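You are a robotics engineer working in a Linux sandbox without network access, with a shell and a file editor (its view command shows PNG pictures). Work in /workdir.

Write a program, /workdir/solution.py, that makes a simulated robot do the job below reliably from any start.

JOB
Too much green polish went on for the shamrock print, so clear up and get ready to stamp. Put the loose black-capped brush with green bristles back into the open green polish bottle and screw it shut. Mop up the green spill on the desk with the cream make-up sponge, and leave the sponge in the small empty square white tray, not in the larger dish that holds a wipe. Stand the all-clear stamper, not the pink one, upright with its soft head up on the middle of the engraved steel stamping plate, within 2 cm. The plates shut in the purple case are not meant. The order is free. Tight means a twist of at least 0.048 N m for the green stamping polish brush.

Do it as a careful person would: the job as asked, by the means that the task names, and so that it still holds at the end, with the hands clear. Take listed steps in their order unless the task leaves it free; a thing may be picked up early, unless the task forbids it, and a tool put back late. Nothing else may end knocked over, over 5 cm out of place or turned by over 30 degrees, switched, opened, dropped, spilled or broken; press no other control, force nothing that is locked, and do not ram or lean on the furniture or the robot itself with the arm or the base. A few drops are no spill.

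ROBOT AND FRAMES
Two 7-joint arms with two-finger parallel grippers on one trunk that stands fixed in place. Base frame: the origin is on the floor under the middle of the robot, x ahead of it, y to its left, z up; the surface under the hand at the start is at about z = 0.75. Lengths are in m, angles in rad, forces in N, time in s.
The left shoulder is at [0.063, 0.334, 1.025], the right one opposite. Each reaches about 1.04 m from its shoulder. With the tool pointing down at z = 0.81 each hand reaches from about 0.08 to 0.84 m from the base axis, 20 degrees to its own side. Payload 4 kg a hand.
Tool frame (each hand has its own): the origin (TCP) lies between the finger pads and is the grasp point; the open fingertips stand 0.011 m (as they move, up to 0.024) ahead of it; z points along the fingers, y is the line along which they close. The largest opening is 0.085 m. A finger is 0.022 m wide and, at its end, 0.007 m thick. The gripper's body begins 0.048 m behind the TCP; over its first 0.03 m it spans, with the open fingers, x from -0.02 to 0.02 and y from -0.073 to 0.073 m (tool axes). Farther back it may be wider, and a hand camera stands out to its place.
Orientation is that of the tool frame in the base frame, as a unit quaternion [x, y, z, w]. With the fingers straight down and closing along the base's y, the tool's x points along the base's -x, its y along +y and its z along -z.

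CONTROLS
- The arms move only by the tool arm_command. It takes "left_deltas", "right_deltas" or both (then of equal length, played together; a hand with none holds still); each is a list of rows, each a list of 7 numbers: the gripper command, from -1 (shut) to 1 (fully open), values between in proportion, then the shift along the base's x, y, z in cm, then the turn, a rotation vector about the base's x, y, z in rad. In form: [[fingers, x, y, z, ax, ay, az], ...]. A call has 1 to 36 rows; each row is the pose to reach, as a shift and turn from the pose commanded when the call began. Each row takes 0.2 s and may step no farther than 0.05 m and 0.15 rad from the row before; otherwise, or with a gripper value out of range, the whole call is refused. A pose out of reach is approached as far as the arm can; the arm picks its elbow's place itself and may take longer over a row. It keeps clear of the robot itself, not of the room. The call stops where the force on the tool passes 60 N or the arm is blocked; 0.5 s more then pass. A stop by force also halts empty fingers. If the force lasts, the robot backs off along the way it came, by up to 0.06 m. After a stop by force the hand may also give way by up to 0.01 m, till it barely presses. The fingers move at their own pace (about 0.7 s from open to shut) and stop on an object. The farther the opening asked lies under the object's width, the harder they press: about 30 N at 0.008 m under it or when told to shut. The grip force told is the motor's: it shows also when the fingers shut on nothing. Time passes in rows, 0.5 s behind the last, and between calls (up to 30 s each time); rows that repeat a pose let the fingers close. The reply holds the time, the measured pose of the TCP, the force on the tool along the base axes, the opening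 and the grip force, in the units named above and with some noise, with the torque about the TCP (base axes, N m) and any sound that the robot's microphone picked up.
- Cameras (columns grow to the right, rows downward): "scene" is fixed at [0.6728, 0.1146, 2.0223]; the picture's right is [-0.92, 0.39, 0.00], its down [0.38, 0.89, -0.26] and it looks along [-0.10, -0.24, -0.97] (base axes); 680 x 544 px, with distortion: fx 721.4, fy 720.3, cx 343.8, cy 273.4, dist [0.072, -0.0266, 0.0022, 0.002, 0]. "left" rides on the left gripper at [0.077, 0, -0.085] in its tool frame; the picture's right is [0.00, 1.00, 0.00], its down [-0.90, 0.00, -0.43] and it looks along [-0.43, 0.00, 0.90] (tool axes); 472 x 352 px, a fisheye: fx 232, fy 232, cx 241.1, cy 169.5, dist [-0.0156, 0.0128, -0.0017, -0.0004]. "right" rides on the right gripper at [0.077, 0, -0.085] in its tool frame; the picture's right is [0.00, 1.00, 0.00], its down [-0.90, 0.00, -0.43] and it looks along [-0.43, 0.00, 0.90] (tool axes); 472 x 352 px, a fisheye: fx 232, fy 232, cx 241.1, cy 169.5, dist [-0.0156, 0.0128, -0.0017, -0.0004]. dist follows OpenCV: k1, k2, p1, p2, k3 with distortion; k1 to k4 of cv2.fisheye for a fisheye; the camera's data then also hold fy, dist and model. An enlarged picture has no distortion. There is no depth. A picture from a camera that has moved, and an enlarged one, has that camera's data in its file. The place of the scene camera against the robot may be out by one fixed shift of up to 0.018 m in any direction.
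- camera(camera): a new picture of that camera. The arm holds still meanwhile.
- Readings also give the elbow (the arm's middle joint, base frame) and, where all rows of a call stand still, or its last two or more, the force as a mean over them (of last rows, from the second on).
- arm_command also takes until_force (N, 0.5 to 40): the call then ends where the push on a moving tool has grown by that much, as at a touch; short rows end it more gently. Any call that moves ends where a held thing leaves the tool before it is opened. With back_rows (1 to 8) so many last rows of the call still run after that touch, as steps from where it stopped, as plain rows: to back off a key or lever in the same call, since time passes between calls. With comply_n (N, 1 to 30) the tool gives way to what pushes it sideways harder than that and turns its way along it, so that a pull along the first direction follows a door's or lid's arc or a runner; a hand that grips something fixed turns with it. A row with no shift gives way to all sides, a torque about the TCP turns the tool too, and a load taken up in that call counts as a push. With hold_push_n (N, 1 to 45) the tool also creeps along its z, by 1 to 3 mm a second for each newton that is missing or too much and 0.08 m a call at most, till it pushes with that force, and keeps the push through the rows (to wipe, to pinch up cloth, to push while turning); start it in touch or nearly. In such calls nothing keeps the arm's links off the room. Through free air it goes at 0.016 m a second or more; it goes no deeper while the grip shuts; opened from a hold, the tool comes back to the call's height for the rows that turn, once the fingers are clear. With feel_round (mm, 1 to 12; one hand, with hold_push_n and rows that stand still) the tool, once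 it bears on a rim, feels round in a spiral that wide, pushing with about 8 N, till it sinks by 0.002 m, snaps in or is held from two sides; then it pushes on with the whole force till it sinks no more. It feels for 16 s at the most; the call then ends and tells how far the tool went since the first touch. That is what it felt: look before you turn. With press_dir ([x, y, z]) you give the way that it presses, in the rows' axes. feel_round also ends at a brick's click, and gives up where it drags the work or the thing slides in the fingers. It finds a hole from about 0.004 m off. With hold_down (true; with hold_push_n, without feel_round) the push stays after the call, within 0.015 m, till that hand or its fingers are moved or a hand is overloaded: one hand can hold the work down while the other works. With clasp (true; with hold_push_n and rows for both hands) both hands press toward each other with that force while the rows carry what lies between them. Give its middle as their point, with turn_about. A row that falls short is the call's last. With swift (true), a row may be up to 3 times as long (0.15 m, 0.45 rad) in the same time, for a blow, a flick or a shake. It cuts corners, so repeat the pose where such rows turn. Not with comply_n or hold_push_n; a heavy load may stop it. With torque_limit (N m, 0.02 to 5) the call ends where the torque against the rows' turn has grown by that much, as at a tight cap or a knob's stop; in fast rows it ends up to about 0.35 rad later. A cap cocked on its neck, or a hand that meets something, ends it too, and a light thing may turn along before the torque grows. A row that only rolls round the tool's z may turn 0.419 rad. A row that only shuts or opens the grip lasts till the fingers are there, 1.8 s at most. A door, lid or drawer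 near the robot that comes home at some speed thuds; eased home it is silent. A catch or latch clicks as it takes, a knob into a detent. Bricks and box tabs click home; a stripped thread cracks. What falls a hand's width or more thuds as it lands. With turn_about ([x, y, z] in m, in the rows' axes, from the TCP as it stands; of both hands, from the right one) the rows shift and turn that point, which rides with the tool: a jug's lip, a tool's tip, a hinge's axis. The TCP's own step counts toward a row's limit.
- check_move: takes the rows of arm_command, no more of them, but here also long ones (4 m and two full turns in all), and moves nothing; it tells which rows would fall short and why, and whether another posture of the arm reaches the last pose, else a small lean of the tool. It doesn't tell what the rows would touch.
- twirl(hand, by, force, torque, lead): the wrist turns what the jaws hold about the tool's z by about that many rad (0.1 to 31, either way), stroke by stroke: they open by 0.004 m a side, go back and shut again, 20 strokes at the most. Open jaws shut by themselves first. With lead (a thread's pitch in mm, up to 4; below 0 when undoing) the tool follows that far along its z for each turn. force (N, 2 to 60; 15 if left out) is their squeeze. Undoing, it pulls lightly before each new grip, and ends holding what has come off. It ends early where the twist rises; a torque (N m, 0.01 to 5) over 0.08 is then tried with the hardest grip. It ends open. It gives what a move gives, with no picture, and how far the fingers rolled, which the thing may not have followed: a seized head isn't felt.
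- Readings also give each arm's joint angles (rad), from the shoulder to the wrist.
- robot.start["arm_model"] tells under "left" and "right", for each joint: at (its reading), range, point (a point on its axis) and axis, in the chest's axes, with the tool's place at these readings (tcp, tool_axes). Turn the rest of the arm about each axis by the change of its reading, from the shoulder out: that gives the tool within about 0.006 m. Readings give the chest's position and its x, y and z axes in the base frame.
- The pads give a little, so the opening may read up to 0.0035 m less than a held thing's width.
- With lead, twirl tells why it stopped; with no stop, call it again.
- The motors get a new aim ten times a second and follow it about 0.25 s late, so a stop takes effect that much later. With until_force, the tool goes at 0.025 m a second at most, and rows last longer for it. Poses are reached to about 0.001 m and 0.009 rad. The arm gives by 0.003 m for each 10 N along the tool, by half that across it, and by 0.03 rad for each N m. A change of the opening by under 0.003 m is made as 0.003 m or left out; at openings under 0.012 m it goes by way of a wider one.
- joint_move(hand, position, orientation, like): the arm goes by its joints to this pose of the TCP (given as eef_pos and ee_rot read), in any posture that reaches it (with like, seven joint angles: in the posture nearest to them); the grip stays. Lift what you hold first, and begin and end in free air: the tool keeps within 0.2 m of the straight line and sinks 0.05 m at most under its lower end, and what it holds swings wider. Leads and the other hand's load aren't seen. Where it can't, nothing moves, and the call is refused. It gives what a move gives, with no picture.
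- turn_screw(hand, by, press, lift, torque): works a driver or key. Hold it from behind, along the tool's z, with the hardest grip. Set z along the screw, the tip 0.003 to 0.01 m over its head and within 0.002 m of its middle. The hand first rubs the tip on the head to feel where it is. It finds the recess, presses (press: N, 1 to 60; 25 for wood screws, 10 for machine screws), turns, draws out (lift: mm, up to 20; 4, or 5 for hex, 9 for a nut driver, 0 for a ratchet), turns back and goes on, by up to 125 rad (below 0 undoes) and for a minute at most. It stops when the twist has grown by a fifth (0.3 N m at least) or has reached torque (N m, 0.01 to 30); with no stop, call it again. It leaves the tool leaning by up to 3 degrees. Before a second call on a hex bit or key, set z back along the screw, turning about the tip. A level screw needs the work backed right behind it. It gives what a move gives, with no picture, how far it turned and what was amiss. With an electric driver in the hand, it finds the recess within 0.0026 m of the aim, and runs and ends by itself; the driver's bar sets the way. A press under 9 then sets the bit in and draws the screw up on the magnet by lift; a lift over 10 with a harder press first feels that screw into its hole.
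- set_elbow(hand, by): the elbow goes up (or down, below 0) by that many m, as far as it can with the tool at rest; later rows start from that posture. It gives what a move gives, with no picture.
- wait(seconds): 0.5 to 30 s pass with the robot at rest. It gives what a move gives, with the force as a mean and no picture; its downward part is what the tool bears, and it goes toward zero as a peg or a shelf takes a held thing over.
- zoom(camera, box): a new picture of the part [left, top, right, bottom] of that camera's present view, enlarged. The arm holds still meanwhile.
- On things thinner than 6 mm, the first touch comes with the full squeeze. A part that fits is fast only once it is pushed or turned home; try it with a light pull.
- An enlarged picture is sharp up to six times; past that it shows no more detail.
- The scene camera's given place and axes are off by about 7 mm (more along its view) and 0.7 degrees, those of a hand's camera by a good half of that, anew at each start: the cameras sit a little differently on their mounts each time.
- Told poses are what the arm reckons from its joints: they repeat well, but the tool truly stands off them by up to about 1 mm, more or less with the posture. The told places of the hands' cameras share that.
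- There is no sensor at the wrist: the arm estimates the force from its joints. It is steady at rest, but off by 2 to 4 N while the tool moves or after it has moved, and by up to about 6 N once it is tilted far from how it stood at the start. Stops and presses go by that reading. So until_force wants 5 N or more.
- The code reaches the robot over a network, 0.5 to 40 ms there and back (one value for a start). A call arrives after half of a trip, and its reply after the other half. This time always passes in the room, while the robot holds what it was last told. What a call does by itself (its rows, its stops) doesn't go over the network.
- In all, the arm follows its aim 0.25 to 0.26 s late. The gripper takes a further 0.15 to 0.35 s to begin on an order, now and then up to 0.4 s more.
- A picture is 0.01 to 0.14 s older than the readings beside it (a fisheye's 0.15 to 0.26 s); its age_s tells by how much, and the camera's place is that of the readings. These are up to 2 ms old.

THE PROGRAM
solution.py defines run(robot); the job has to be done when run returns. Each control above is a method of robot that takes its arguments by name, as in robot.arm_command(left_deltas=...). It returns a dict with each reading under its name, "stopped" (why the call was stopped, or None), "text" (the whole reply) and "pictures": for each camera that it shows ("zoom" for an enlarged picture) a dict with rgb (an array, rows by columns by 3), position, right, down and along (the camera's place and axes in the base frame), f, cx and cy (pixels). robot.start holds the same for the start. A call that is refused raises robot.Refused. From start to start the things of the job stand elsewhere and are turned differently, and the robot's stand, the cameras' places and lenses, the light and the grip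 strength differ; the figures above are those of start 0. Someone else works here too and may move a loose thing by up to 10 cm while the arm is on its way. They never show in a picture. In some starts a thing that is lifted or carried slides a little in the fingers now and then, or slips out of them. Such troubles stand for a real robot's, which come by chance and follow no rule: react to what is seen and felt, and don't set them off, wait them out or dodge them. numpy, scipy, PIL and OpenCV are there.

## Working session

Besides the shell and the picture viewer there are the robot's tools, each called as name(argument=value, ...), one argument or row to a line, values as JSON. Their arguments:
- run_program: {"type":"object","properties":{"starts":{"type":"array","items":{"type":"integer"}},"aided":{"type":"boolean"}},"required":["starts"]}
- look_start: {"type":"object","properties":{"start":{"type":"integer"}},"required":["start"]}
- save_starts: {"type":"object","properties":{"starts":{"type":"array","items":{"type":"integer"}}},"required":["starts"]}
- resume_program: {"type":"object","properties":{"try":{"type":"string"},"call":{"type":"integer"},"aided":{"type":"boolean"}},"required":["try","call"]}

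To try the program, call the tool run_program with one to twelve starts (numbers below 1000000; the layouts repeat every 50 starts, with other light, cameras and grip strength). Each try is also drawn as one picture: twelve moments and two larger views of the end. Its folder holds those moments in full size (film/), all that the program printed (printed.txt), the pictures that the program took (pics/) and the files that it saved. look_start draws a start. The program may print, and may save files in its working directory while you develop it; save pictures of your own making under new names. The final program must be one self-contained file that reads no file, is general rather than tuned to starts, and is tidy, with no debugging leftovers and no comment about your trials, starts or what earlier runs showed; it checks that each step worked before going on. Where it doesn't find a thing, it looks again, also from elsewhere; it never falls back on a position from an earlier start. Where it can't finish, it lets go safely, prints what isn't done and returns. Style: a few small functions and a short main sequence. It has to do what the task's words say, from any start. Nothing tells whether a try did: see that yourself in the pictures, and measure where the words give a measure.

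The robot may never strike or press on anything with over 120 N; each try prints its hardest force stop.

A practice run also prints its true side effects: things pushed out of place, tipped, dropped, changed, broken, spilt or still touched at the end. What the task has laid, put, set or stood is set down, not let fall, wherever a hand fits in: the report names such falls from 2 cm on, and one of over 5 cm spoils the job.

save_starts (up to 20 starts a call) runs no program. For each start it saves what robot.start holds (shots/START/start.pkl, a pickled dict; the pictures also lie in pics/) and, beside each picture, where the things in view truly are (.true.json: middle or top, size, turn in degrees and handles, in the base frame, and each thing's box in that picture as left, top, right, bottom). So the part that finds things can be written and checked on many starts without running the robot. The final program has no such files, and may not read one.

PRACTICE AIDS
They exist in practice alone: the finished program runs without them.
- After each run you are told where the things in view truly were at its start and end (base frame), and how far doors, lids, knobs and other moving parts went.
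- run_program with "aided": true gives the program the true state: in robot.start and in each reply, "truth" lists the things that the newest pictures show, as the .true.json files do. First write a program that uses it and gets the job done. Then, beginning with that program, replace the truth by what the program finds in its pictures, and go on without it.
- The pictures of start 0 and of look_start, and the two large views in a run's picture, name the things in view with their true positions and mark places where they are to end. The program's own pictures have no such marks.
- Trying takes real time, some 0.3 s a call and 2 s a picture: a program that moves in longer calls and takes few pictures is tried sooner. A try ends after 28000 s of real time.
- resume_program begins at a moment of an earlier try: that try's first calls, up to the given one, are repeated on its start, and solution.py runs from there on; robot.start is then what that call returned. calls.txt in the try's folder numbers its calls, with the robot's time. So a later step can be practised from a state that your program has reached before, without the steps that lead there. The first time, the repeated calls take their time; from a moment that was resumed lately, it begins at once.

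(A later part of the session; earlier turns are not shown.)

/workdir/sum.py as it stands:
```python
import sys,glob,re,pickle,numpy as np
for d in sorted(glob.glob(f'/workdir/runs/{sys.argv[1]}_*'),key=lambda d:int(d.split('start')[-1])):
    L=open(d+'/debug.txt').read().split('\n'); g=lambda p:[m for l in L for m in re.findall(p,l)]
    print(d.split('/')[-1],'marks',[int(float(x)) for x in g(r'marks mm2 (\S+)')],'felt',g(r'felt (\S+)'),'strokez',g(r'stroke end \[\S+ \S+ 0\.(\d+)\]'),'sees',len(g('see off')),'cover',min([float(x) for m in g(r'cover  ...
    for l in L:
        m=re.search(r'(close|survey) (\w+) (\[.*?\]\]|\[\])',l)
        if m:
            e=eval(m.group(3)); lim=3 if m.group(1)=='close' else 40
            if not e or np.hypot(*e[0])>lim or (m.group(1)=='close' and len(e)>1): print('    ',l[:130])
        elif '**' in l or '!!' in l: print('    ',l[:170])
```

```bash
cd /workdir; cat src/c_find.py
```

```text
# ---------------------------------------------------------------- colours, from 0 to 1

def ramp(value, low, high):
    return np.clip((value - low) / (high - low), 0, 1)


def green(view):
    r, g, b = blur(view.rgb, 0.7).transpose(2, 0, 1)
    teal = 0.4 * np.maximum(b - r, 0)
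    return ramp((g - np.maximum(r, b) - teal) / (g + 25), 0.06, 0.2)


def lightness(view):
    """Brightness as a share of the picture's white."""
    grey = blur(view.rgb.max(axis=2), 1.0)
    return grey / np.percentile(grey, 90)


def black(view):
    return 1 - ramp(lightness(view), 0.18, 0.36)


def tint(view):
    """How much redder, and how much bluer, than the picture's white each pixel is; overexposed ones are neither."""
    rgb = blur(view.rgb, 1.0 if view.fisheye else 2.0)
    r, g, b = np.log(rgb + 10).transpose(2, 0, 1)
    peak = rgb.max(axis=2)
    exposed = peak <= max(252, np.percentile(peak, 5))
    white = exposed & (g >= np.percentile(g[exposed], 60))
    return [(each - np.median(each[white])) * (rgb[..., 2] < 252) for each in (r - g, b - g)]


def cream(view):
    red, blue = tint(view)
    return ramp(red, 0.012, 0.028) * ramp(-red, -0.12, -0.09) * ramp(-blue, 0.002, 0.012) * (lightness(view) > 0.4)


def coloured(view):
    return ramp(np.hypot(*tint(view)), 0.1, 0.2)


def green_film(view):
    """Even thin polish on the desk."""
    return ramp(-np.maximum(*tint(view)), 0.015, 0.045)


# ---------------------------------------------------------------- shapes: (colour, corners), front part first

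def rings(start, axis, profile):
    """Points of a round thing; `profile` lists (distance along its axis, radius)."""
    circle = np.array([level(a) for a in rad(np.arange(0, 360, 15))]) @ turn(swing_to(-UP, axis)).T
    return np.concatenate([start + along * axis + radius * circle for along, radius in profile])


def cap_points(top, axis):
    return rings(top, axis, [(0.0, 0.007), (0.002, CAP_RADIUS), (CAP_LENGTH, CAP_RADIUS)])


def stem_points(top, axis):
    return rings(top, axis, [(CAP_LENGTH, 0.002), (BRUSH_LENGTH - 0.002, 0.002)])


def lying_brush(pose):
    """pose: x and y of its middle, and the way that the bristles point."""
    axis = level(pose[2])
    top = at_height(pose, MAT + 0.001 + CAP_RADIUS) - axis * BRUSH_LENGTH / 2
    return [(black, cap_points(top, axis)), (green, stem_points(top, axis))]


def hanging_brush(pose):
    """pose: x, y and z of the bristles' tip, and the tilt about x and y."""
    axis = turn([pose[3], pose[4], 0]) @ -UP
    top = pose[:3] - BRUSH_LENGTH * axis
    return [(None, cap_points(top, axis)), (green, stem_points(top, axis))]


def open_bottle(pose):
    """pose: x, y and z of its foot."""
    profile = [(-0.004, 0.0112), (-0.024, 0.0112), (-0.027, 0.009), (-0.029, 0.004)]
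    return [(green, rings(pose, -UP, profile))]


def capped_bottle(pose):
    """pose: x and y, the height of the cap's top above the mat, and the cap's shift in x and y."""
    return [(black, cap_points(cap_top(pose), -UP)), *open_bottle(at_height(pose, MAT))]


def cap_top(bottle):
    return at_height(bottle[:2] + bottle[3:], MAT + bottle[2])


def lying_sponge(pose):
    """pose: x, y and the way of its long side."""
    corners = np.array(list(product((-0.5, 0.5), (-0.5, 0.5), (0, 1)))) * SPONGE_SIZE
    return [(cream, at_height(pose, DESK) + corners @ turn(pose[2] * UP).T)]


def silhouette(view, points):
    """The share of each pixel that the hull of these points covers."""
    hull = cv2.convexHull(np.clip(view.project(points) * 16, -1e5, 1e5).astype(np.int32))
    return cv2.fillConvexPoly(np.zeros(view.rgb.shape[:2], np.uint8), hull, 255, cv2.LINE_AA, 4) / np.float32(255)


def stem_line(views, brush, foot):
    """The hanging brush's tip and axis, from its stem's middle line in two views; `brush` is its rough pose."""
    around = rings(brush[:3], turn([*brush[3:], 0]) @ UP, [(-0.003, 0.005), (0.026, 0.005)])
    bottle = rings(foot, UP, [(0, 0.013), (0.027, 0.013), (0.035, 0.006)])
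    normals, offsets = [], []
    for view in views:
        pixels = np.argwhere(green(view) * silhouette(view, around) - silhouette(view, bottle) > 0.5)[:, ::-1]
        if len(pixels) < 80:
            raise Trouble("the brush can't be seen in the fingers")
        middle, place = pixels.mean(axis=0), view.pose()[0]
        along = np.linalg.svd(pixels - middle, full_matrices=False)[2][0]
        normals.append(np.cross(*view.ground(np.array([middle, middle + 20 * along]), 0) - place))
        offsets.append(normals[-1] @ place)
    axis = np.cross(*normals)
    return np.linalg.solve([*normals, UP], [*offsets, brush[2]]), -np.sign(axis[2]) * axis / np.linalg.norm(axis)


def fit(views, shape, guesses, steps):
    """The pose near the guesses where the shape's parts cover their colours best, and the worst part's cover."""
    maps = [{colour: blur(colour(view), 1.5) for colour, _ in shape(guesses[0]) if colour} for view in views]

    def cover(pose):
        found = []
        for view, colours in zip(views, maps):
            free = np.ones(view.rgb.shape[:2], np.float32)
            for colour, points in shape(pose):
                part = silhouette(view, points) * free
                free -= part
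                if colour:
                    found.append(((part * colours[colour]).sum(), part.sum() + 1))
        return np.array(found)

    def cost(pose):
        return -(cover(pose) @ [1, -0.5]).sum()

    pose = min(guesses, key=cost)
    for size in (1.0, 0.3):
        simplex = pose + size * np.vstack([np.zeros(len(pose)), np.diag(steps)])
        pose = minimize(cost, pose, method="Nelder-Mead",
                        options={"initial_simplex": simplex, "xatol": 2e-4, "fatol": 1, "maxfev": 400}).x
    covered, whole = cover(pose).T
    return pose, (covered / whole).min()


# ---------------------------------------------------------------- finding things

def blobs(views, colour, near, half, z, area, thick=0.001):
    """Middles of a colour's patches at height z that are at least `thick`; full ones of about that area first."""
    step = 0.001
    points = grid(near, half, step, z)
    seen = merged(views, colour, points)
    mask = cv2.morphologyEx((seen > 0.45).astype(np.uint8), cv2.MORPH_CLOSE, np.ones((3, 3)))
    mask = cv2.morphologyEx(mask, cv2.MORPH_OPEN, np.ones((round(thick / step),) * 2))
    found = []
    for outline in cv2.findContours(mask, cv2.RETR_EXTERNAL, cv2.CHAIN_APPROX_SIMPLE)[0]:
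        inside = cv2.fillConvexPoly(np.zeros_like(mask), cv2.convexHull(outline), 1) > 0
        misfit = abs(np.log(inside.sum() * step ** 2 / area))
        if misfit < 1.3:
            found.append((misfit - 3 * seen[inside].mean(), points[inside].mean(axis=0)))
    return [middle for _, middle in sorted(found, key=lambda each: each[0])]


def rims(views, near, half, z, size, corner, angles, least):
    """Poses of pale rims at height z round a rounded rectangle that score `least` or more, the best first."""
    step = 0.0012 if views[0].fisheye else 0.0005
    points = grid(near, half, step, z)
    edges = []
    for view in views:
        dx, dy = np.gradient(view.sample(blur(brightness(view), 0.5 if view.fisheye else 1.0), points), step * 1000)
        dx, dy = np.array([dx, dy]) / np.sqrt(dx ** 2 + dy ** 2 + 0.015 ** 2)
        edges.append([dx, dy, dx ** 2 - dy ** 2, 2 * dx * dy])
    edges = np.nansum(edges, axis=0) / np.maximum(np.isfinite(edges).sum(axis=0), min(3, len(views)))
    local = grid([0, 0], np.hypot(*size) / 2 + 0.005, step, 0)
    scores = []
    for angle in angles:
        off = outside(local, [0, 0, angle], size, corner)
        nx, ny = np.gradient(off, step)
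        ridge, band = -off * np.exp(-(off / 0.0016) ** 2), np.exp(-(off / 0.003) ** 2)
        ridge, band = 0.2 * ridge / np.abs(ridge).sum(), 0.8 * band / band.sum()
        ideal = [ridge * nx, ridge * ny, band * (nx ** 2 - ny ** 2), band * 2 * nx * ny]
        scores.append(sum(cv2.filter2D(seen.astype(np.float32), -1, kernel, borderType=cv2.BORDER_CONSTANT)
                          for seen, kernel in zip(edges, ideal)))
    best, way = np.max(scores, axis=0), np.argmax(scores, axis=0)
    peaks = np.argwhere((best == cv2.dilate(best, np.ones((round(0.04 / step),) * 2))) & (best >= least))
    return [np.r_[points[i, j, :2], angles[way[i, j]]] for i, j in sorted(peaks, key=lambda p: -best[tuple(p)])]


def fitted(views, shape, guess_lists, steps, least=0.55):
    """The shape's poses, one from each list of guesses, that the views bear out."""
    fits = [fit(views, shape, guesses, steps) for guesses in guess_lists[:3]]
    return [pose for pose, cover in fits if cover > least]


def find_sponge(views, near, half):
    patches = blobs(views, cream, near, half, DESK + 0.016, 1.3e-3, thick=0.011)
    if views[0].fisheye:
        return patches
    guesses = [[at_height(patch, way) for way in rad(np.arange(0, 180, 20))] for patch in patches]
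    return fitted(views, lying_sponge, guesses, [0.003, 0.003, 0.15], least=0.7)


def find_brush(views, near, half):
    stems = blobs(views, green, near, half, MAT + 0.009, 8e-5)
    if views[0].fisheye:
        return stems
    guesses = [[at_height(stem - 0.014 * level(way), way) for way in rad(np.arange(0, 360, 10))] for stem in stems]
    return fitted(views, lying_brush, guesses, [0.002, 0.002, 0.05], least=0.4)


def find_bottle(views, near, half):
    """Poses as for capped_bottle, with a height of 0 where there is no cap."""
    patches = blobs(views, green, near, half, MAT + 0.018, 4e-4)
    if views[0].fisheye:
        return patches
    feet = [grid(patch, 0.008, 0.004, MAT).reshape(-1, 3) for patch in patches]
    guesses = [[np.r_[foot[:2], CAP_LOOSE, 0, 0] for foot in each] for each in feet]
    capped = [pose for pose in fitted(views, capped_bottle, guesses, [0.002] * 5)
              if pose[2] > MOUTH and np.hypot(*pose[3:]) < 0.008]
    return capped or [np.r_[foot[:2], 0, 0, 0] for foot in fitted(views, open_bottle, feet, [0.002] * 3)]


def find_stamper(views, near, half):
    """The clear stamper's collar is a pale ring, unlike a glass cup's dark one, with no colour below it."""
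    def pale_ring(pose):
        points = grid(pose, 0.016, 0.0005, MAT + 0.04)
        light, radius = merged(views, lightness, points), apart(points, pose)
        return light[abs(radius - 0.0145) < 0.0015].mean() > 0.82 * light[radius < 0.01].mean()

    found = rims(views, near, half, MAT + 0.04, (0.0295, 0.0295), 0.01475, [0.0], 0.25 if views[0].fisheye else 0.38)
    return [pose for pose in found
            if pale_ring(pose) and merged(views, coloured, grid(pose, 0.012, 0.001, MAT + 0.01)).mean() < 0.15]


def find_tray(views, near, half):
    """A pale square of the tray's size that isn't the wipe in its larger dish."""
    least, angles = 0.25 if views[0].fisheye else 0.42, rad(np.arange(0, 90, 4))
    return [pose for pose in rims(views, near, half, DESK + 0.011, (0.058, 0.058), 0.006, angles, least)[:12]
            if np.percentile(merged(views, lightness, grid(pose, 0.02, 0.002, DESK)), 20) > 0.45
            and not rims(views, pose, 0.07, DESK + 0.008, (0.083, 0.083), 0.008, angles, 0.48)]


def find_plate(views, near, half):
    least, angles = 0.3 if views[0].fisheye else 0.4, rad(np.arange(0, 180, 3))
    return rims(views, near, half, PLATE, PLATE_SIZE, 0.004, angles, least)


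FINDERS = {"sponge": find_sponge, "brush": find_brush, "bottle": find_bottle,
           "stamper": find_stamper, "tray": find_tray, "plate": find_plate}
```

```bash
cd /workdir; cat src/d_hand.py src/e_desk.py
```

```text
# ---------------------------------------------------------------- hands

class Hand:
    OPEN, FINGERTIPS = 0.085, 0.024          # the widest gap, and the shut fingers' tips ahead of the TCP
    WRIST, REACH = 0.3095, (0.245, 0.72)     # the wrist behind the TCP, and its span from the shoulder

    def __init__(self, robot, side, readings, mount):
        self.robot, self.side, self.readings, self.mount = robot, side, readings, mount
        self.outward = 1 if side == "left" else -1
        self.shoulder = np.array([0.063, 0.334 * self.outward, 1.025])
        self.gap = self.OPEN
        self.slipped = False                 # whether the thing taken last has left the fingers
        self.lens = robot.start["pictures"][side]
        self.lens_place = (self.lens["position"] - self.pos) @ self.rot
        self.lens_axes = {name: self.lens[name] @ self.rot for name in ("right", "down", "along")}

    def read(self, name):
        return self.readings[f"{self.side}_{name}"]

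    @property
    def pos(self):
        return np.array(self.read("eef_pos"))

    @property
    def rot(self):
        return Rotation.from_quat(self.read("ee_rot")).as_matrix()

    def call(self, name, **arguments):
        """Use a control; gives why it was stopped, if it was."""
        try:
            reply = getattr(self.robot, name)(**arguments)
        except self.robot.Refused as refusal:
            raise Trouble(f"the robot refused: {refusal}")
        self.readings.update(reply)
        if "left the tool" in (reply["stopped"] or ""):
            self.slipped = True
            raise Trouble("the held thing slipped out of the fingers")
        return reply["stopped"]

    def play(self, steps, **options):
        """Play (shift, turn) rows from the present pose, with the present gap."""
        fingers = float(np.clip(2 * self.gap / self.OPEN - 1, -1, 1))
        rows = [[fingers, *map(float, 100 * np.asarray(shift)), *map(float, spin)] for shift, spin in steps]
        return self.call("arm_command", **{f"{self.side}_deltas": rows}, **options)

    def reaches(self, pos, rot):
        return self.REACH[0] < np.linalg.norm(pos - self.WRIST * rot[:, 2] - self.shoulder) < self.REACH[1]

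    def between(self, start, end, step):
        """Poses from start to end, turning the way round that keeps the last joint within its range."""
        (heading0, swing0), (heading1, swing1) = heading_and_swing(start[1]), heading_and_swing(end[1])
        spin = wrap(heading1 + 0.5 * self.outward) - wrap(heading0 + 0.5 * self.outward)
        count = max(np.linalg.norm(end[0] - start[0]) / step, (abs(spin) + np.linalg.norm(swing1 - swing0)) / 0.13)
        return [(start[0] + t * (end[0] - start[0]), turn(swing0 + t * (swing1 - swing0)) @ tool(heading0 + t * spin))
                for t in np.linspace(0, 1, int(count) + 2)[1:]]

    def go(self, pos, rot, step, **options):
        poses = self.between((self.pos, self.rot), (pos, rot), step) + [(pos, rot)]
        for at in range(0, len(poses), 22):
            stopped = self.play([(p - self.pos, Rotation.from_matrix(r @ self.rot.T).as_rotvec())
                                 for p, r in poses[at:at + 22]], **options)
            if stopped:
                return stopped

    def move(self, pos, rot=None, step=0.04):
        """Go to a pose through free air."""
        rot = self.rot if rot is None else rot
        for _ in range(3):
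            stopped = self.go(pos, rot, step)
            if stopped:
                raise Trouble(stopped)
            if np.linalg.norm(self.pos - pos) < 0.003 and Rotation.from_matrix(self.rot @ rot.T).magnitude() < 0.03:
                return
        raise Trouble(f"the {self.side} hand can't reach {np.round(pos, 2)}")

    def rise(self, z, step=0.02):
        if self.pos[2] < z - 0.003:
            self.move(at_height(self.pos, z), step=step)

    def lower(self, pos, force=7):
        """Go gently down to pos; gives how far above it something stopped the hand."""
        rot = self.rot
        for _ in range(2):
            if not self.go(pos, rot, 0.005, until_force=force) or self.pos[2] < pos[2] + 0.001:
                break
        return self.pos[2] - pos[2]

    def grip(self, gap):
        self.gap = gap
        self.play([STILL] * 2)
        return self.read("opening")

    def holds(self):
        return not self.slipped and self.read("opening") > 0.005 and self.read("grip_force") > 0.8

    def park(self):
        self.rise(HOVER)
        self.move(np.array([0.45, 0.47 * self.outward, 1.02]), tool(-0.3 * self.outward))

    def swing(self, pos, rot):
        """Go to a pose by the joints, into the posture with the elbow up and the wrist unwound."""
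        self.rise(SWING)
        roll = float(wrap(heading_and_swing(rot)[0] + 0.5 * self.outward))
        self.call("joint_move", hand=self.side, position=pos.tolist(),
                  orientation=Rotation.from_matrix(rot).as_quat().tolist(), like=[0, 0.5, -0.3, 1.5, 0, 0.8, roll])

    def unfold(self):
        self.swing(np.array([0.42, 0.27 * self.outward, 1.02]), tool(-0.3 * self.outward))

    def picture(self):
        return View(self.robot.camera(camera=self.side)["pictures"][self.side], self.mount)

    def zoom(self, point, half):
        """An enlarged picture of what lies within `half` of a point."""
        place = self.pos + self.rot @ self.lens_place
        axes = {name: self.rot @ axis for name, axis in self.lens_axes.items()}
        middle = View({**self.lens, **axes, "position": place}, self.mount).project(point)
        size = min(self.lens["f"] * half / np.linalg.norm(point - place), 170)
        u, v = np.clip(middle, size, np.array(self.lens["rgb"].shape[1::-1]) - size)
        box = [int(u - size), int(v - size), int(u + size), int(v + size)]
        return View(self.robot.zoom(camera=self.side, box=box)["pictures"]["zoom"], self.mount)


def hand_balls(pos, rot, gap):
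    """Middles and radii of balls that cover the hand."""
    balls = [(0, 0, -0.08, 0.04), (0, 0, -0.14, 0.04), (0, 0, -0.22, 0.05), (-0.04, 0, -0.095, 0.028),
             (0.078, 0, -0.1, 0.03), (0.06, 0, -0.15, 0.045)]
    for side in (1, -1):
        balls += [(0, side * (gap / 2 + 0.003), 0.014, 0.013), (0, side * (gap / 2 + 0.006), -0.005, 0.014),
                  (0, side * (gap / 2 + 0.013), -0.025, 0.018), (0, side * 0.048, -0.06, 0.025)]
    balls = np.array(balls)
    return pos + balls[:, :3] @ rot.T, balls[:, 3]


# ---------------------------------------------------------------- the desk: what is where, and moving among it

LEANS = rad(np.arange(0, 50, 5))
SIDES = rad([0, 70, -70, 130])      # the hand's headings for a close look, from the way that the arm points
SURVEY = [  # x, the step outward from the hand's lane, z, heading (outward) and lean in degrees
    (0.40, 0.17, 0.95, 0, 0), (0.28, 0.17, 0.95, 0, -10), (0.28, 0, 0.95, 0, -10), (0.38, 0, 0.95, 0, 0),
    (0.48, 0, 0.95, 0, 0), (0.58, 0, 0.95, 0, 0), (0.68, 0, 0.95, 0, 10), (0.80, 0, 0.95, 0, 28),
    (0.62, -0.06, 0.92, 90, 0), (0.66, -0.03, 0.89, -90, 0), (0.62, -0.03, 0.89, -170, 0)]


class Desk:
    def __init__(self, robot):
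        readings = dict(robot.start)
        self.mounts = np.zeros((2, 6))
        self.left = Hand(robot, "left", readings, self.mounts[0])
        self.right = Hand(robot, "right", readings, self.mounts[1])
        self.views = []             # the latest survey
        self.known = {}             # name: pose (x, y, angle or height)
        self.held = None            # name of what the right hand holds
        self.taken_at = None        # the pose in which it took that
        self.bottle_home = None     # where the bottle stood before the screwing
        self.mopped = self.tight = False

    def survey(self):
        """Photograph the work area with both hands, from several sides and heights."""
        self.views = []
        self.right.grip(Hand.OPEN)
        self.right.park()
        for hand, y in ((self.left, 0.0), (self.right, -0.25)):
            for x, aside, z, heading, lean in SURVEY:
                hand.move(np.array([x, y + aside * hand.outward, z]), tool(rad(heading) * hand.outward, rad(lean)))
                self.views.append(hand.picture())
            hand.park()

    def look(self, point, half, back, height, sides=SIDES):
        """A close view of a point from the right hand, held `back` short of it on the first side within reach."""
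        hand = self.right
        poses = ((at_height(point, height) - (back + (height - point[2]) * np.tan(lean)) * level(way), tool(way, lean))
                 for lean in LEANS for way in bearing(point - hand.shoulder) + sides)
        pose = first((pose for pose in poses if hand.reaches(*pose)), "no place to look from")
        if self.held:
            self.carry(*pose)
        else:
            hand.rise(HOVER)
            hand.move(*pose)
        return hand.zoom(point, half)

    def sight(self, name, guess, height):
        """Look closely for a thing about this place, from other sides if need be; gives its pose, or None."""
        half, sides = 0.085 if name == "plate" else 0.055, SIDES
        for _ in range(3):
            views = [self.look(at_height(guess, 0.77), half, back, height, sides) for back in (0.07, 0.0)]
            found = FINDERS[name](views, guess, half + 0.02)
            if not found or apart(found[0], self.right.shoulder) > 1.0:
                sides = np.roll(sides, 1)
            elif apart(found[0], guess) < 0.025:
                return found[0]
            else:
                guess = found[0]
        return None

    def leads(self, name):
        """Where a thing may be: where it was last seen, then where a survey and a look from above show it."""
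        seen = self.known.pop(name, None)
        if seen is not None:
            yield seen
        for fresh in ([False, True] if seen is None else [True]):
            if fresh:
                self.survey()
            guesses = FINDERS[name](self.views, *WORK_AREA)
            for guess in [guess for guess in guesses if apart(guess, self.right.shoulder) < 1.0][:4]:
                self.right.park()
                pose = self.sight(name, guess, HIGH)
                if pose is not None:
                    yield pose
        self.right.park()

    def locate(self, name):
        """A thing's present pose."""
        if self.right.gap < 0.06:
            self.right.rise(HOVER)
            self.right.grip(Hand.OPEN)
        poses = (self.sight(name, lead, HOVER) for lead in self.leads(name))
        self.known[name] = first((pose for pose in poses if pose is not None), f"the {name} can't be found")
        return self.known[name].copy()

    def note(self, *names):
        """Bring the places of things that may be in the way up to date."""
        for name in names:
            with suppress(Trouble):
                self.locate(name)

    def on_plate(self, points, margin):
        return "plate" in self.known and outside(points, self.known["plate"], PLATE_SIZE) < margin

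    def floor(self, point):
        return PLATE if self.on_plate(at_height(point, 0), 0.012) else MAT

    def on_mat(self, points, margin):
        """Which of these points lie on the bare mat, `margin` from its edge, the plate and coloured things."""
        step = 0.002
        area = grid(*WORK_AREA, step, MAT)
        light = merged(self.views, lightness, area)
        mat = cv2.morphologyEx(((light > 0.1) & (light < 0.75)).astype(np.uint8), cv2.MORPH_CLOSE, np.ones((11, 11)))
        _, labels, stats, _ = cv2.connectedComponentsWithStats(mat)
        mat = (labels == 1 + stats[1:, cv2.CC_STAT_AREA].argmax()) & (merged(self.views, coloured, area) < 0.5)
        mat &= np.logical_not(self.on_plate(area, 0.002))
        depth = cv2.distanceTransform(mat.astype(np.uint8), cv2.DIST_L2, 5) * step
        cells = np.clip(np.round((points - area[0, 0]) / step).astype(int)[..., :2], 0, len(area) - 1)
        return depth[cells[..., 0], cells[..., 1]] > margin

    def free_spots(self, near, name):
        """Places on the mat with room for a thing, the nearest first."""
        radius = BULK[name][0]
        spots = grid(near, 0.3, 0.015, MAT).reshape(-1, 3)
        spots = spots[self.on_mat(spots, radius + 0.012)]
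        spots = [spot for spot in spots if self.room(spot[None], radius, name) > 0.035]
        return sorted(spots, key=lambda spot: apart(spot, near))

    def room(self, middles, radii, but):
        """The least room between these balls and the known things, but for the one named and the one held."""
        gaps = [np.hypot(np.maximum(apart(middles, self.known[name]) - radius, 0),
                         np.maximum(middles[:, 2] - top, 0)) - radii
                for name, (radius, top) in BULK.items() if name in self.known and name not in (but, self.held)]
        return np.min(gaps) if gaps else 1.0

    def fits(self, pos, rot, gap, name):
        """Whether the right hand can take up this pose at a thing without touching others."""
        return self.right.reaches(pos, rot) and self.room(*hand_balls(pos, rot, gap), name) > 0.006

    def take(self, name, pos, rot, wide, narrow, width):
        """Come down on a thing with the gap `wide` and close to `narrow`; the fingers have to read about `width`."""
        hand = self.right
        hand.rise(HOVER)
        hand.move(at_height(pos, HOVER), rot)
        hand.grip(wide)
        hand.move(at_height(pos, min(pos[2] + 0.045, HOVER)), rot, step=0.015)
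        if hand.lower(pos) > 0.003:
            raise Trouble(f"the fingers met something above the {name}")
        self.held, self.taken_at, hand.slipped = name, (pos, rot), False
        if abs(hand.grip(narrow) - width) > 0.005 or not hand.holds():
            raise Trouble(f"the fingers missed the {name}")

    def carry(self, pos, rot):
        """Take the held thing to a pose, round whatever stands in its way."""
        hand, start = self.right, (self.right.pos, self.right.rot)

        def room(pose):
            below = pose[0] - UP * (self.taken_at[0][2] - MAT)
            return min(self.room(*hand_balls(*pose, hand.read("opening")), self.held),
                       self.room(below[None] - 0.004 * UP + BULK[self.held][0] * UP, BULK[self.held][0], self.held),
                       1.0 if hand.reaches(*pose) else -0.001)

        def worth(route):
            legs = list(zip([start, *route], route))
            tightest = min(room(pose) for leg in legs for pose in hand.between(*leg, 0.015))
            return 30 * min(tightest, 0.015) - sum(apart(a[0], b[0]) for a, b in legs)

        path = hand.between(start, (pos, rot), 0.01)
        middle, halfway = path[len(path) // 2]
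        routes = [[(pos, rot)]]
        if min(map(room, path)) < 0.015:
            routes += [[(via, halfway), (pos, rot)] for via in grid(middle, 0.12, 0.03, middle[2]).reshape(-1, 3)]
        for pose in max(routes, key=worth):
            hand.move(*pose, step=0.015)

    def set_down(self, z, gap):
        """Lower the held thing till it stands or the TCP is at z, let go and draw back."""
        self.right.lower(at_height(self.right.pos, z))
        self.release(gap)

    def release(self, gap):
        self.known[self.held][:2] = self.right.pos[:2]
        self.right.grip(gap)
        self.held = None
        self.right.rise(HOVER)

    def put_back(self):
        """Lower the held thing where it was taken or, failing that, where it is."""
        hand, (pos, rot) = self.right, self.taken_at
        with suppress(Trouble):
            if apart(hand.pos, pos) > 0.005:
                hand.rise(HOVER + 0.02 if self.held == "brush" else pos[2] + 0.015)
                self.carry(at_height(pos, min(hand.pos[2], HOVER)), rot)
        if hand.holds():
            hand.lower(at_height(hand.pos, pos[2]))

    def let_go(self):
        """Put down what may still be held, and clear the desk of both hands."""
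        if self.held:
            if self.right.holds():
                self.put_back()
            self.release(max(self.right.read("opening"), 0.02) + 0.016)
        self.right.park()
        self.left.park()
```

```bash
cd /workdir; cat src/f_jobs.py
```

```text
# ---------------------------------------------------------------- the spill

SPONGE_GRIP = DESK + 0.032      # height of the TCP when the held sponge just rests on the desk


def spill_marks(desk, spill):
    """Points of the desk about the spill that are still green; it counts as clean when three views show none."""
    points = grid(spill, 0.05, 0.0005, DESK)
    for back, up in ((0.075, 0.04), (0.055, 0.04), (0.065, 0.06)):
        view = desk.look(spill, 0.055, back, SPONGE_GRIP + up)
        marks = (view.sample(green_film(view), points) > 0.5).astype(np.uint8)
        marks = cv2.morphologyEx(marks, cv2.MORPH_OPEN, np.ones((2, 2))) > 0
        if marks.any():
            break
    return points[marks]


def dab(desk, marks, rot):
    """Press the sponge on the marks, on as many at a time as it covers."""
    way, marks = bearing(rot[:, 0]), marks[::1 + len(marks) // 600]
    for _ in range(3):
        covers = [outside(marks, [*mark[:2], way], SPONGE_SIZE[:2] - 0.006) < 0 for mark in marks]
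        under = max(covers, key=np.sum)
        spot = marks[under].mean(axis=0)
        desk.carry(at_height(spot, SPONGE_GRIP + 0.012), rot)
        desk.right.lower(at_height(spot, SPONGE_GRIP - 0.004), force=9)
        desk.right.call("wait", seconds=1.5)
        desk.right.rise(SPONGE_GRIP + 0.012)
        marks = marks[~under]
        if not len(marks):
            break


def take_sponge(desk):
    """Grip the sponge lightly across its width; gives the hand's lean."""
    sponge = desk.locate("sponge")
    pos = at_height(sponge, SPONGE_GRIP)
    ways = sorted(sponge[2] + rad([0, 180]), key=lambda way: abs(wrap(way - 0.5)))
    way, lean = first(((way, lean * sign) for lean in LEANS[:7] for way in ways for sign in (1, -1)
                       if desk.fits(pos, tool(way, lean * sign), 0.05, "sponge")), "no way to grip the sponge")
    desk.take("sponge", pos, tool(way, lean), 0.05, 0.02, 0.021)
    desk.right.rise(SPONGE_GRIP + 0.02)
    return lean


def sponge_in_tray(desk):
    tray = desk.locate("tray")
    corners = lying_sponge(desk.locate("sponge"))[0][1]
    return outside(corners, tray, (0.06, 0.06)).max() < 0


def mop_spill(desk):
    if desk.mopped and sponge_in_tray(desk):
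        return
    tray = desk.locate("tray")
    if "spill" not in desk.known:
        desk.known["spill"] = first(blobs(desk.views, green, *WORK_AREA, DESK, 1.3e-3), "the spill can't be found")
    spill = at_height(desk.known["spill"], DESK)
    lean = take_sponge(desk)
    for _ in range(8):
        marks = spill_marks(desk, spill)
        if not len(marks):
            desk.mopped = True
            break
        dab(desk, marks, tool(bearing(spill - desk.right.shoulder), lean))
    view = desk.look(at_height(tray, DESK), 0.06, 0.07, SPONGE_GRIP + 0.04)
    tray = desk.known["tray"] = first(find_tray([view], tray, 0.06), "the tray is gone from its place")
    pos = at_height(tray, SPONGE_GRIP + 0.02)
    ways = sorted(tray[2] + rad([0, 90, 180, 270]), key=lambda way: abs(wrap(way - 0.5)))
    desk.carry(pos, first((tool(way, lean) for way in ways if desk.right.reaches(pos, tool(way, lean))),
                          "the tray is out of reach"))
    desk.set_down(SPONGE_GRIP + 0.001, 0.036)
    if not sponge_in_tray(desk):
        raise Trouble("the sponge doesn't lie in the tray")
    if not desk.mopped:
        raise Trouble("some polish is still on the desk")


# ---------------------------------------------------------------- the brush and the bottle

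SLANT = rad(55)     # gripped at this lean, the brush hangs straight when the hand leans 35 degrees the other way
TIP_SEATED = MAT + CAP_LOOSE - BRUSH_LENGTH
CAP_GRIP = 0.061    # the TCP above the bottle's foot while it turns the cap


def slanted_grip(desk, brush):
    """The hand's pose for taking the lying brush by its cap from behind."""
    pos = at_height(brush, desk.floor(brush) + 0.0245) - (BRUSH_LENGTH / 2 + 0.002) * level(brush[2])
    return pos, tool(brush[2], SLANT)


def turn_brush(desk, brush):
    """Lay the brush on the mat with its bristles pointing away from the robot."""
    def grip(pose, flip, lean):
        cap = at_height(pose, 0) - (BRUSH_LENGTH - CAP_LENGTH) / 2 * level(pose[2])
        height = desk.floor(pose) + 0.0255 + 0.011 * abs(np.sin(lean))
        return cap + height * UP - np.tan(lean) * 0.018 * level(pose[2] + flip), tool(pose[2] + flip, lean)

    grips = [(flip, lean * sign) for lean in LEANS[:8] for flip in (0, np.pi) for sign in (1, -1)
             if desk.fits(*grip(brush, flip, lean * sign), 0.036, "brush")][:4]
    goals = (np.r_[spot[:2], way] for spot in desk.free_spots(brush, "brush") for way in rad([-30, 0, 30, -55, 60]))
    goal, how = first(((goal, how) for goal in goals for how in grips
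                       if desk.fits(*grip(goal, *how), 0.036, "brush") and abs(wrap(goal[2] + how[0] - 0.5)) < 2.6
                       and all(desk.fits(*slanted_grip(desk, goal + [0, 0, off]), 0.045, "brush")
                               for off in (-0.2, 0.2))), "no place to turn the brush")
    desk.take("brush", *grip(brush, *how), 0.036, 0, 0.0158)
    pos, rot = grip(goal, *how)
    desk.right.rise(pos[2] + 0.012)
    desk.carry(pos + 0.012 * UP, rot)
    desk.set_down(pos[2], 0.032)
    desk.known["brush"] = goal


def take_brush(desk):
    """Grip the brush at a slant; gives its tip and axis in the tool's frame."""
    for _ in range(3):
        brush = desk.locate("brush")
        pos, rot = slanted_grip(desk, brush)
        if desk.fits(pos, rot, 0.036, "brush"):
            desk.take("brush", pos, rot, 0.036, 0, 0.0158)
            tip = at_height(brush, desk.floor(brush) + CAP_RADIUS) + BRUSH_LENGTH / 2 * level(brush[2])
            return (tip - pos) @ rot, level(brush[2]) @ rot
        turn_brush(desk, brush)
    raise Trouble("the brush won't lie so that it can be taken")


def insertion_poses(desk, mouth, tip):
    """The right hand's axes for hanging the brush in the bottle, and the left hand's pose for a view across that."""
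    def in_sight(way):
        return desk.room(mouth - 0.02 * UP + np.outer([0.04, 0.06, 0.08], level(way) + 0.4 * UP), 0.012, "bottle") > 0

    for way, side in product(rad([-140, 175, -120, 155, -100, -70]), rad([110, 90, 130, 70, 150])):
        rot = tool(way, SLANT - np.pi / 2)
        watch = at_height(mouth + 0.25 * level(side), 0.885), tool(side + np.pi, rad(60))
        wrist = watch[0] - Hand.WRIST * watch[1][:, 2]
        if (abs(np.sin(way - side)) > 0.7 and in_sight(way) and in_sight(side) and wrist[0] > 0.28
                and desk.left.reaches(*watch) and desk.left.reaches(watch[0] + 0.1 * UP, watch[1])
                and all(desk.fits(mouth + up * UP - rot @ tip, rot, 0.036, "bottle") for up in (-0.026, 0.085))):
            return rot, watch
    raise Trouble("no way to bring the brush to the bottle")


def see_brush_and_bottle(desk, mouth, tip, axis):
    """Both cameras' measure of the bottle's mouth, and of the held brush's tip and axis in the tool's frame."""
    hand = desk.right
    views = [each.zoom(mouth + 0.003 * UP, 0.045) for each in (hand, desk.left)]
    foot, cover = fit(views, open_bottle, list(grid(mouth, 0.012, 0.006, MAT).reshape(-1, 3)), [0.002] * 3)
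    if cover < 0.55:
        raise Trouble("the bottle is gone from its place")
    guesses = []
    for swing, along, across in product(rad(np.arange(-24, 25, 6)), (-0.004, 0, 0.004), (-0.003, 0, 0.003)):
        rot = hand.rot @ turn([0, swing, 0])
        point = hand.pos + rot @ (tip + along * axis + across * np.cross(axis, [0, 1, 0]))
        guesses.append(np.r_[point, swing_to(-UP, rot @ axis)[:2]])
    brush, _ = fit(views, lambda pose: [(None, open_bottle(foot)[0][1]), *hanging_brush(pose)], guesses,
                   [0.001, 0.001, 0.002, 0.05, 0.05])
    tip, axis = stem_line(views, brush, foot)
    if apart(tip, brush) > 0.005 or axis[2] > -0.8:
        raise Trouble("the brush hangs askew in the fingers")
    return at_height(foot, MAT + MOUTH), (tip - hand.pos) @ hand.rot, axis @ hand.rot


def dip_brush(desk, mouth, tip, axis):
    """Line the hanging brush up with the bottle by sight and lower it in; gives its tip in the tool's frame."""
    hand = desk.right
    for _ in range(8):
        mouth, tip, axis = see_brush_and_bottle(desk, mouth, tip, axis)
        desk.known["bottle"][:2] = mouth[:2]
        off, tilt = hand.pos + hand.rot @ tip - mouth, swing_to(hand.rot @ axis, -UP)
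        if apart(off, [0, 0]) < 0.0012 and off[2] < 0.014 and np.linalg.norm(tilt) < rad(4):
            if hand.lower(at_height(mouth, TIP_SEATED - 0.002) - hand.rot @ tip, force=6) < 0.018:
                return tip
            hand.rise(mouth[2] + 0.01 - (hand.rot @ tip)[2], step=0.005)
        else:
            rot = turn(tilt * 0.7 * (np.linalg.norm(tilt) > rad(3))) @ hand.rot
            hand.move(mouth + 0.01 * UP - rot @ tip, rot, step=0.008)
    raise Trouble("the brush won't go into the bottle")


def insert_brush(desk):
    hand = desk.right
    tip, axis = take_brush(desk)
    mouth = at_height(desk.known["bottle"], MAT + MOUTH)
    rot, watch = insertion_poses(desk, mouth, tip)
    hand.swing(at_height(hand.pos, SWING), rot)
    hand.move(mouth + 0.028 * UP - rot @ tip, rot, step=0.015)
    desk.left.move(watch[0] + 0.1 * UP, watch[1])
    desk.left.move(*watch)
    tip = dip_brush(desk, mouth, tip, axis)
    for _ in range(3):      # the cap may rest on the neck's rim; from here on the bottle would cling to it
        if (hand.pos + hand.rot @ tip)[2] > TIP_SEATED + 0.0015:
            hand.play([STILL] * 3, hold_push_n=6, feel_round=4, press_dir=[0, 0, -1])
    desk.release(0.036)
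    del desk.known["brush"]
    desk.left.move(watch[0] + 0.1 * UP)
    desk.left.park()
    hand.unfold()


def shift_upright(desk, name, goal, z, width):
    """Move a round thing upright to `goal`, with the TCP at z above its foot."""
    start = desk.known[name]
    ends = [at_height(point, desk.floor(point) + z) for point in (start, goal)]
    outward = bearing(max(ends, key=lambda end: apart(end, desk.right.shoulder)) - desk.right.shoulder)
    way, lean = first(((way, lean) for lean in LEANS for way in outward + rad([0, 25, -25, 50, -50, 90, -90])
                       if all(desk.fits(end, tool(way, lean), width + 0.02, name) for end in ends)),
                      f"no way to grip the {name}")
    rot, back = tool(way, lean), 0.01 * np.tan(lean) * level(way)
    desk.take(name, ends[0] - back, rot, width + 0.02, 0, width)
    desk.right.rise(PLATE + z + 0.015, step=0.005)
    desk.carry(at_height(goal, PLATE + z + 0.015) - back, rot)
    desk.set_down(ends[1][2] - 0.0005, width + 0.016)


def can_twist_at(desk, point, margin):
    pos = at_height(point, HOVER)
    return (desk.right.reaches(pos + margin * level(bearing(pos - desk.right.shoulder)), tool(0))
            and all(desk.fits(at_height(point, MAT + CAP_GRIP), tool(way), 0.03, "bottle") for way in range(6)))


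def wound_back(desk, bottle):
    """The hand's axes at the start of a stroke."""
    return tool(bearing(at_height(bottle, 0) - desk.right.shoulder) + rad(130))


def feel_cap(desk, bottle):
    """The height of the cap's top above the mat, felt with the shut fingers."""
    hand, lowest = desk.right, CAP_SHUT - 0.006
    hand.move(at_height(bottle, HOVER), wound_back(desk, bottle))
    hand.grip(0)
    height = lowest + hand.lower(at_height(bottle, MAT + lowest + Hand.FINGERTIPS), force=6)
    hand.rise(HOVER)
    if height < lowest + 0.001:
        raise Trouble("the fingers missed the cap")
    return height


def twist_cap(desk, bottle, anchor):
    """One stroke clockwise, pressing down so that the mat holds the bottle; it is steered back to `anchor`."""
    hand = desk.right
    desk.take("bottle", at_height(cap_top(bottle), MAT + CAP_GRIP), wound_back(desk, bottle), 0.032, 0, 0.0158)
    steer = np.clip(at_height(anchor - bottle, 0), -0.008, 0.008)
    rows = [(steer * min(row / 30, 1), -0.14 * np.clip(row - 2, 0, 32) * UP) for row in range(36)]
    stopped = hand.play(rows, hold_push_n=23)
    desk.release(0.032)
    if stopped:
        raise Trouble(stopped)


def screw_shut(desk):
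    """Turn until the cap is down and a stroke ends against the stop, with the bottle turning along on the mat."""
    anchor = bottle = desk.locate("bottle")
    height = feel_cap(desk, bottle)
    for _ in range(8):
        twist_cap(desk, bottle, anchor)
        bottle = desk.locate("bottle")
        before, height = height, feel_cap(desk, bottle)
        if np.hypot(*bottle[3:]) > 0.002:
            raise Trouble("the cap is jammed to one side of the neck")
        if height < CAP_SHUT + 0.0013 and before - height < 0.0008:
            return
    raise Trouble("the cap won't screw down")


def close_bottle(desk):
    bottle = desk.locate("bottle")
    if not bottle[2]:
        desk.note("plate", "stamper")
        insert_brush(desk)
        bottle = desk.locate("bottle")
        if not bottle[2]:
            raise Trouble("the brush isn't in the bottle")
    if not desk.tight:
        if desk.bottle_home is None:
            desk.bottle_home = bottle
        if not can_twist_at(desk, bottle, 0.005):
            spots = (spot for spot in desk.free_spots(bottle, "bottle") if can_twist_at(desk, spot, 0.025))
            shift_upright(desk, "bottle", first(spots, "no place to screw the bottle shut"), 0.03, 0.026)
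        screw_shut(desk)
        desk.tight = True
    if desk.bottle_home is not None and apart(desk.known["bottle"], desk.bottle_home) > 0.015:
        shift_upright(desk, "bottle", desk.bottle_home, 0.03, 0.026)
        if apart(desk.locate("bottle"), desk.bottle_home) > 0.015:
            raise Trouble("the bottle isn't back in its place")
    desk.bottle_home = None


# ---------------------------------------------------------------- the stamper

def stand_stamper(desk):
    for _ in range(3):
        plate = desk.locate("plate")
        if apart(desk.locate("stamper"), plate) < 0.008:
            return
        if desk.room(at_height(plate, PLATE)[None], BULK["stamper"][0], "stamper") < 0:
            raise Trouble("something else lies on the middle of the plate")
        shift_upright(desk, "stamper", plate, 0.032, 0.032)
    raise Trouble("the stamper won't stay on the middle of the plate")


# ---------------------------------------------------------------- the job

def get_bearings(desk):
    for hand in (desk.left, desk.right):
        hand.unfold()
        hand.park()
    desk.survey()
    calibrate(desk.views, desk.mounts)


def attempt(desk, step):
    """Run a step; after trouble, let go safely and try again. Gives what went wrong last, or None."""
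    trouble = None
    for _ in range(4):
        try:
            if trouble or desk.held:
                desk.let_go()
                desk.right.unfold()
            step(desk)
            return None
        except Trouble as error:
            trouble = str(error)
            print(f"{step.__name__}: {trouble}")
    return trouble


def run(robot):
    desk = Desk(robot)
    if attempt(desk, get_bearings):
        print("Nothing is done: the desk couldn't be looked over.")
        return
    desk.note("plate", "stamper", "bottle", "brush")
    for _ in range(2):      # the second round looks everything over and puts right what is amiss
        troubles = {"mopping up and leaving the sponge in the tray": attempt(desk, mop_spill),
                    "shutting the polish": attempt(desk, close_bottle),
                    "standing the stamper on the plate": attempt(desk, stand_stamper)}
    attempt(desk, Desk.let_go)
    for job, trouble in troubles.items():
        if trouble:
            print(f"Not done: {job} ({trouble}).")
```

run_program(
  starts=[1151],
  aided=true,
)

```text
start 1151: the program ran to its end; ended at 726 s after 361 calls; force stops 0; side effects: none; picture: runs/045_start1151/film.png
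truly, at the start (base frame, m): stamping polish bottle middle [0.687, -0.229, 0.768], turned 2.0 degrees; make-up sponge middle [0.51, 0.19, 0.761]; bead tray middle [0.463, -0.366, 0.755], turned 77.0 degrees; nail stamper middle [0.678, -0.059, 0.777], turned -160.0 degrees; spring stamping plate middle [0.768, -0.067, 0.753], turned -128.0 degrees; wipe dish middle [0.74, 0.235, 0.754], turned -86.0 degrees; lint-free wipe middle [0.745, 0.232, 0.755], its own corners [[0.709, 0.261, 0.755], [0.719, 0.202, 0.755], [0.78, 0.204, 0.755], [0.77, 0.263, 0.755]], 100% lying open; scraper card middle [0.805, 0.098, 0.752], turned -12.0 degrees; remover pump lid middle [0.857, 0.24, 0.849], turned to 0.1 degrees (shut 0.0, open 150.0); flowered table mat middle [0.755, -0.05, 0.751], turned -90.0 degrees; small hand towel middle [0.713, 0.388, 0.753], its own corners [[0.613, 0.491, 0.753], [0.607, 0.294, 0.753], [0.806, 0.288, 0.753], [0.812, 0.485, 0.753]], 100% lying open; green stamping polish brush middle [0.761, -0.075, 0.762], turned 116.0 degrees; emery board middle [0.688, -0.46, 0.752], turned 0.0 degrees; remover pump bottle middle [0.861, 0.24, 0.8], turned -90.0 degrees; thirty second key middle [0.685, -0.535, 0.829], slid to -0.0 (shut 0.0, open 0.002); small glass cup middle [0.82, -0.325, 0.765], turned -90.0 degrees
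truly, at the end (base frame, m): stamping polish bottle middle [0.692, -0.233, 0.768], turned 131.0 degrees; make-up sponge middle [0.464, -0.366, 0.765]; bead tray middle [0.463, -0.366, 0.755], turned 77.0 degrees; nail stamper middle [0.768, -0.066, 0.779], turned -160.0 degrees; spring stamping plate middle [0.768, -0.066, 0.753], turned -128.0 degrees; thirty second key middle [0.685, -0.535, 0.829], slid to -0.0 (shut 0.0, open 0.002); purple stand practice nail middle [0.47, -0.67, 0.766], turned -90.0 degrees; sixty second key middle [0.685, -0.625, 0.829], slid to -0.0 (shut 0.0, open 0.002); gold stand practice nail middle [0.55, -0.67, 0.766], turned -90.0 degrees; emery board middle [0.688, -0.46, 0.752], turned 0.0 degrees; nail curing lamp middle [0.71, -0.58, 0.789], turned -90.0 degrees; blue stand practice nail middle [0.47, -0.73, 0.766], turned -90.0 degrees; silver stand practice nail middle [0.55, -0.73, 0.766], turned -90.0 degrees; small hand towel middle [0.713, 0.388, 0.753], its own corners [[0.613, 0.491, 0.753], [0.607, 0.294, 0.753], [0.806, 0.288, 0.753], [0.812, 0.485, 0.753]], 100% lying open; plate case lid middle [0.75, 0.57, 0.782], turned to -0.0 degrees (shut 0.0, open 110.0); green stamping polish brush middle [0.692, -0.233, 0.78], turned 168.0 degrees
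truly, parts that move: remover pump lid turns from 0 (shut) to 150 (open) degrees: 0.1 at the start, 0.1 to 0.1 on the way, 0.1 at the end; thirty second key slides from 0 (shut) to 2 (open) mm: -0 at the start, -0 to -0 on the way, -0 at the end; plate case lid turns from 0 (shut) to 110 (open) degrees: -0 at the start, -0 to -0 on the way, -0 at the end; sixty second key slides from 0 (shut) to 2 (open) mm: -0 at the start, -0 to -0 on the way, -0 at the end; polish mixer switch slides from 0 (shut) to 9 (open) mm: 0 at the start, 0 to 0 on the way, 0 at the end; polish mixer cup slides from 0 (shut) to 3 (open) mm: -0 at the start, -0 to -0 on the way, -0 at the end
```

```bash
cd /workdir; cat runs/045_start1151/printed.txt | head -30; python sum.py 045 | cut -c1-200 | head -30; ls runs/045_start1151 runs/045_start1151/film
```

```text
045_start1151 marks [1675, 223, 44, 0] felt ['55.5', '53.9', '52.2', '52.3'] strokez ['8085', '811', '8108', '8124'] sees 2 cover 0.68 takes sp0 br10 br55 bo0 bo0 bo0 st10 grip ['44.0']
     [104] close sponge []  0.7s
runs/045_start1151:
calls.txt
debug.txt
film
film.png
log.pkl
pics
printed.txt
solution.py

runs/045_start1151/film:
00_0s.png
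01_28s.png
02_52s.png
03_82s.png
04_148s.png
05_213s.png
06_268s.png
07_337s.png
08_400s.png
09_503s.png
10_592s.png
11_726s.png
```

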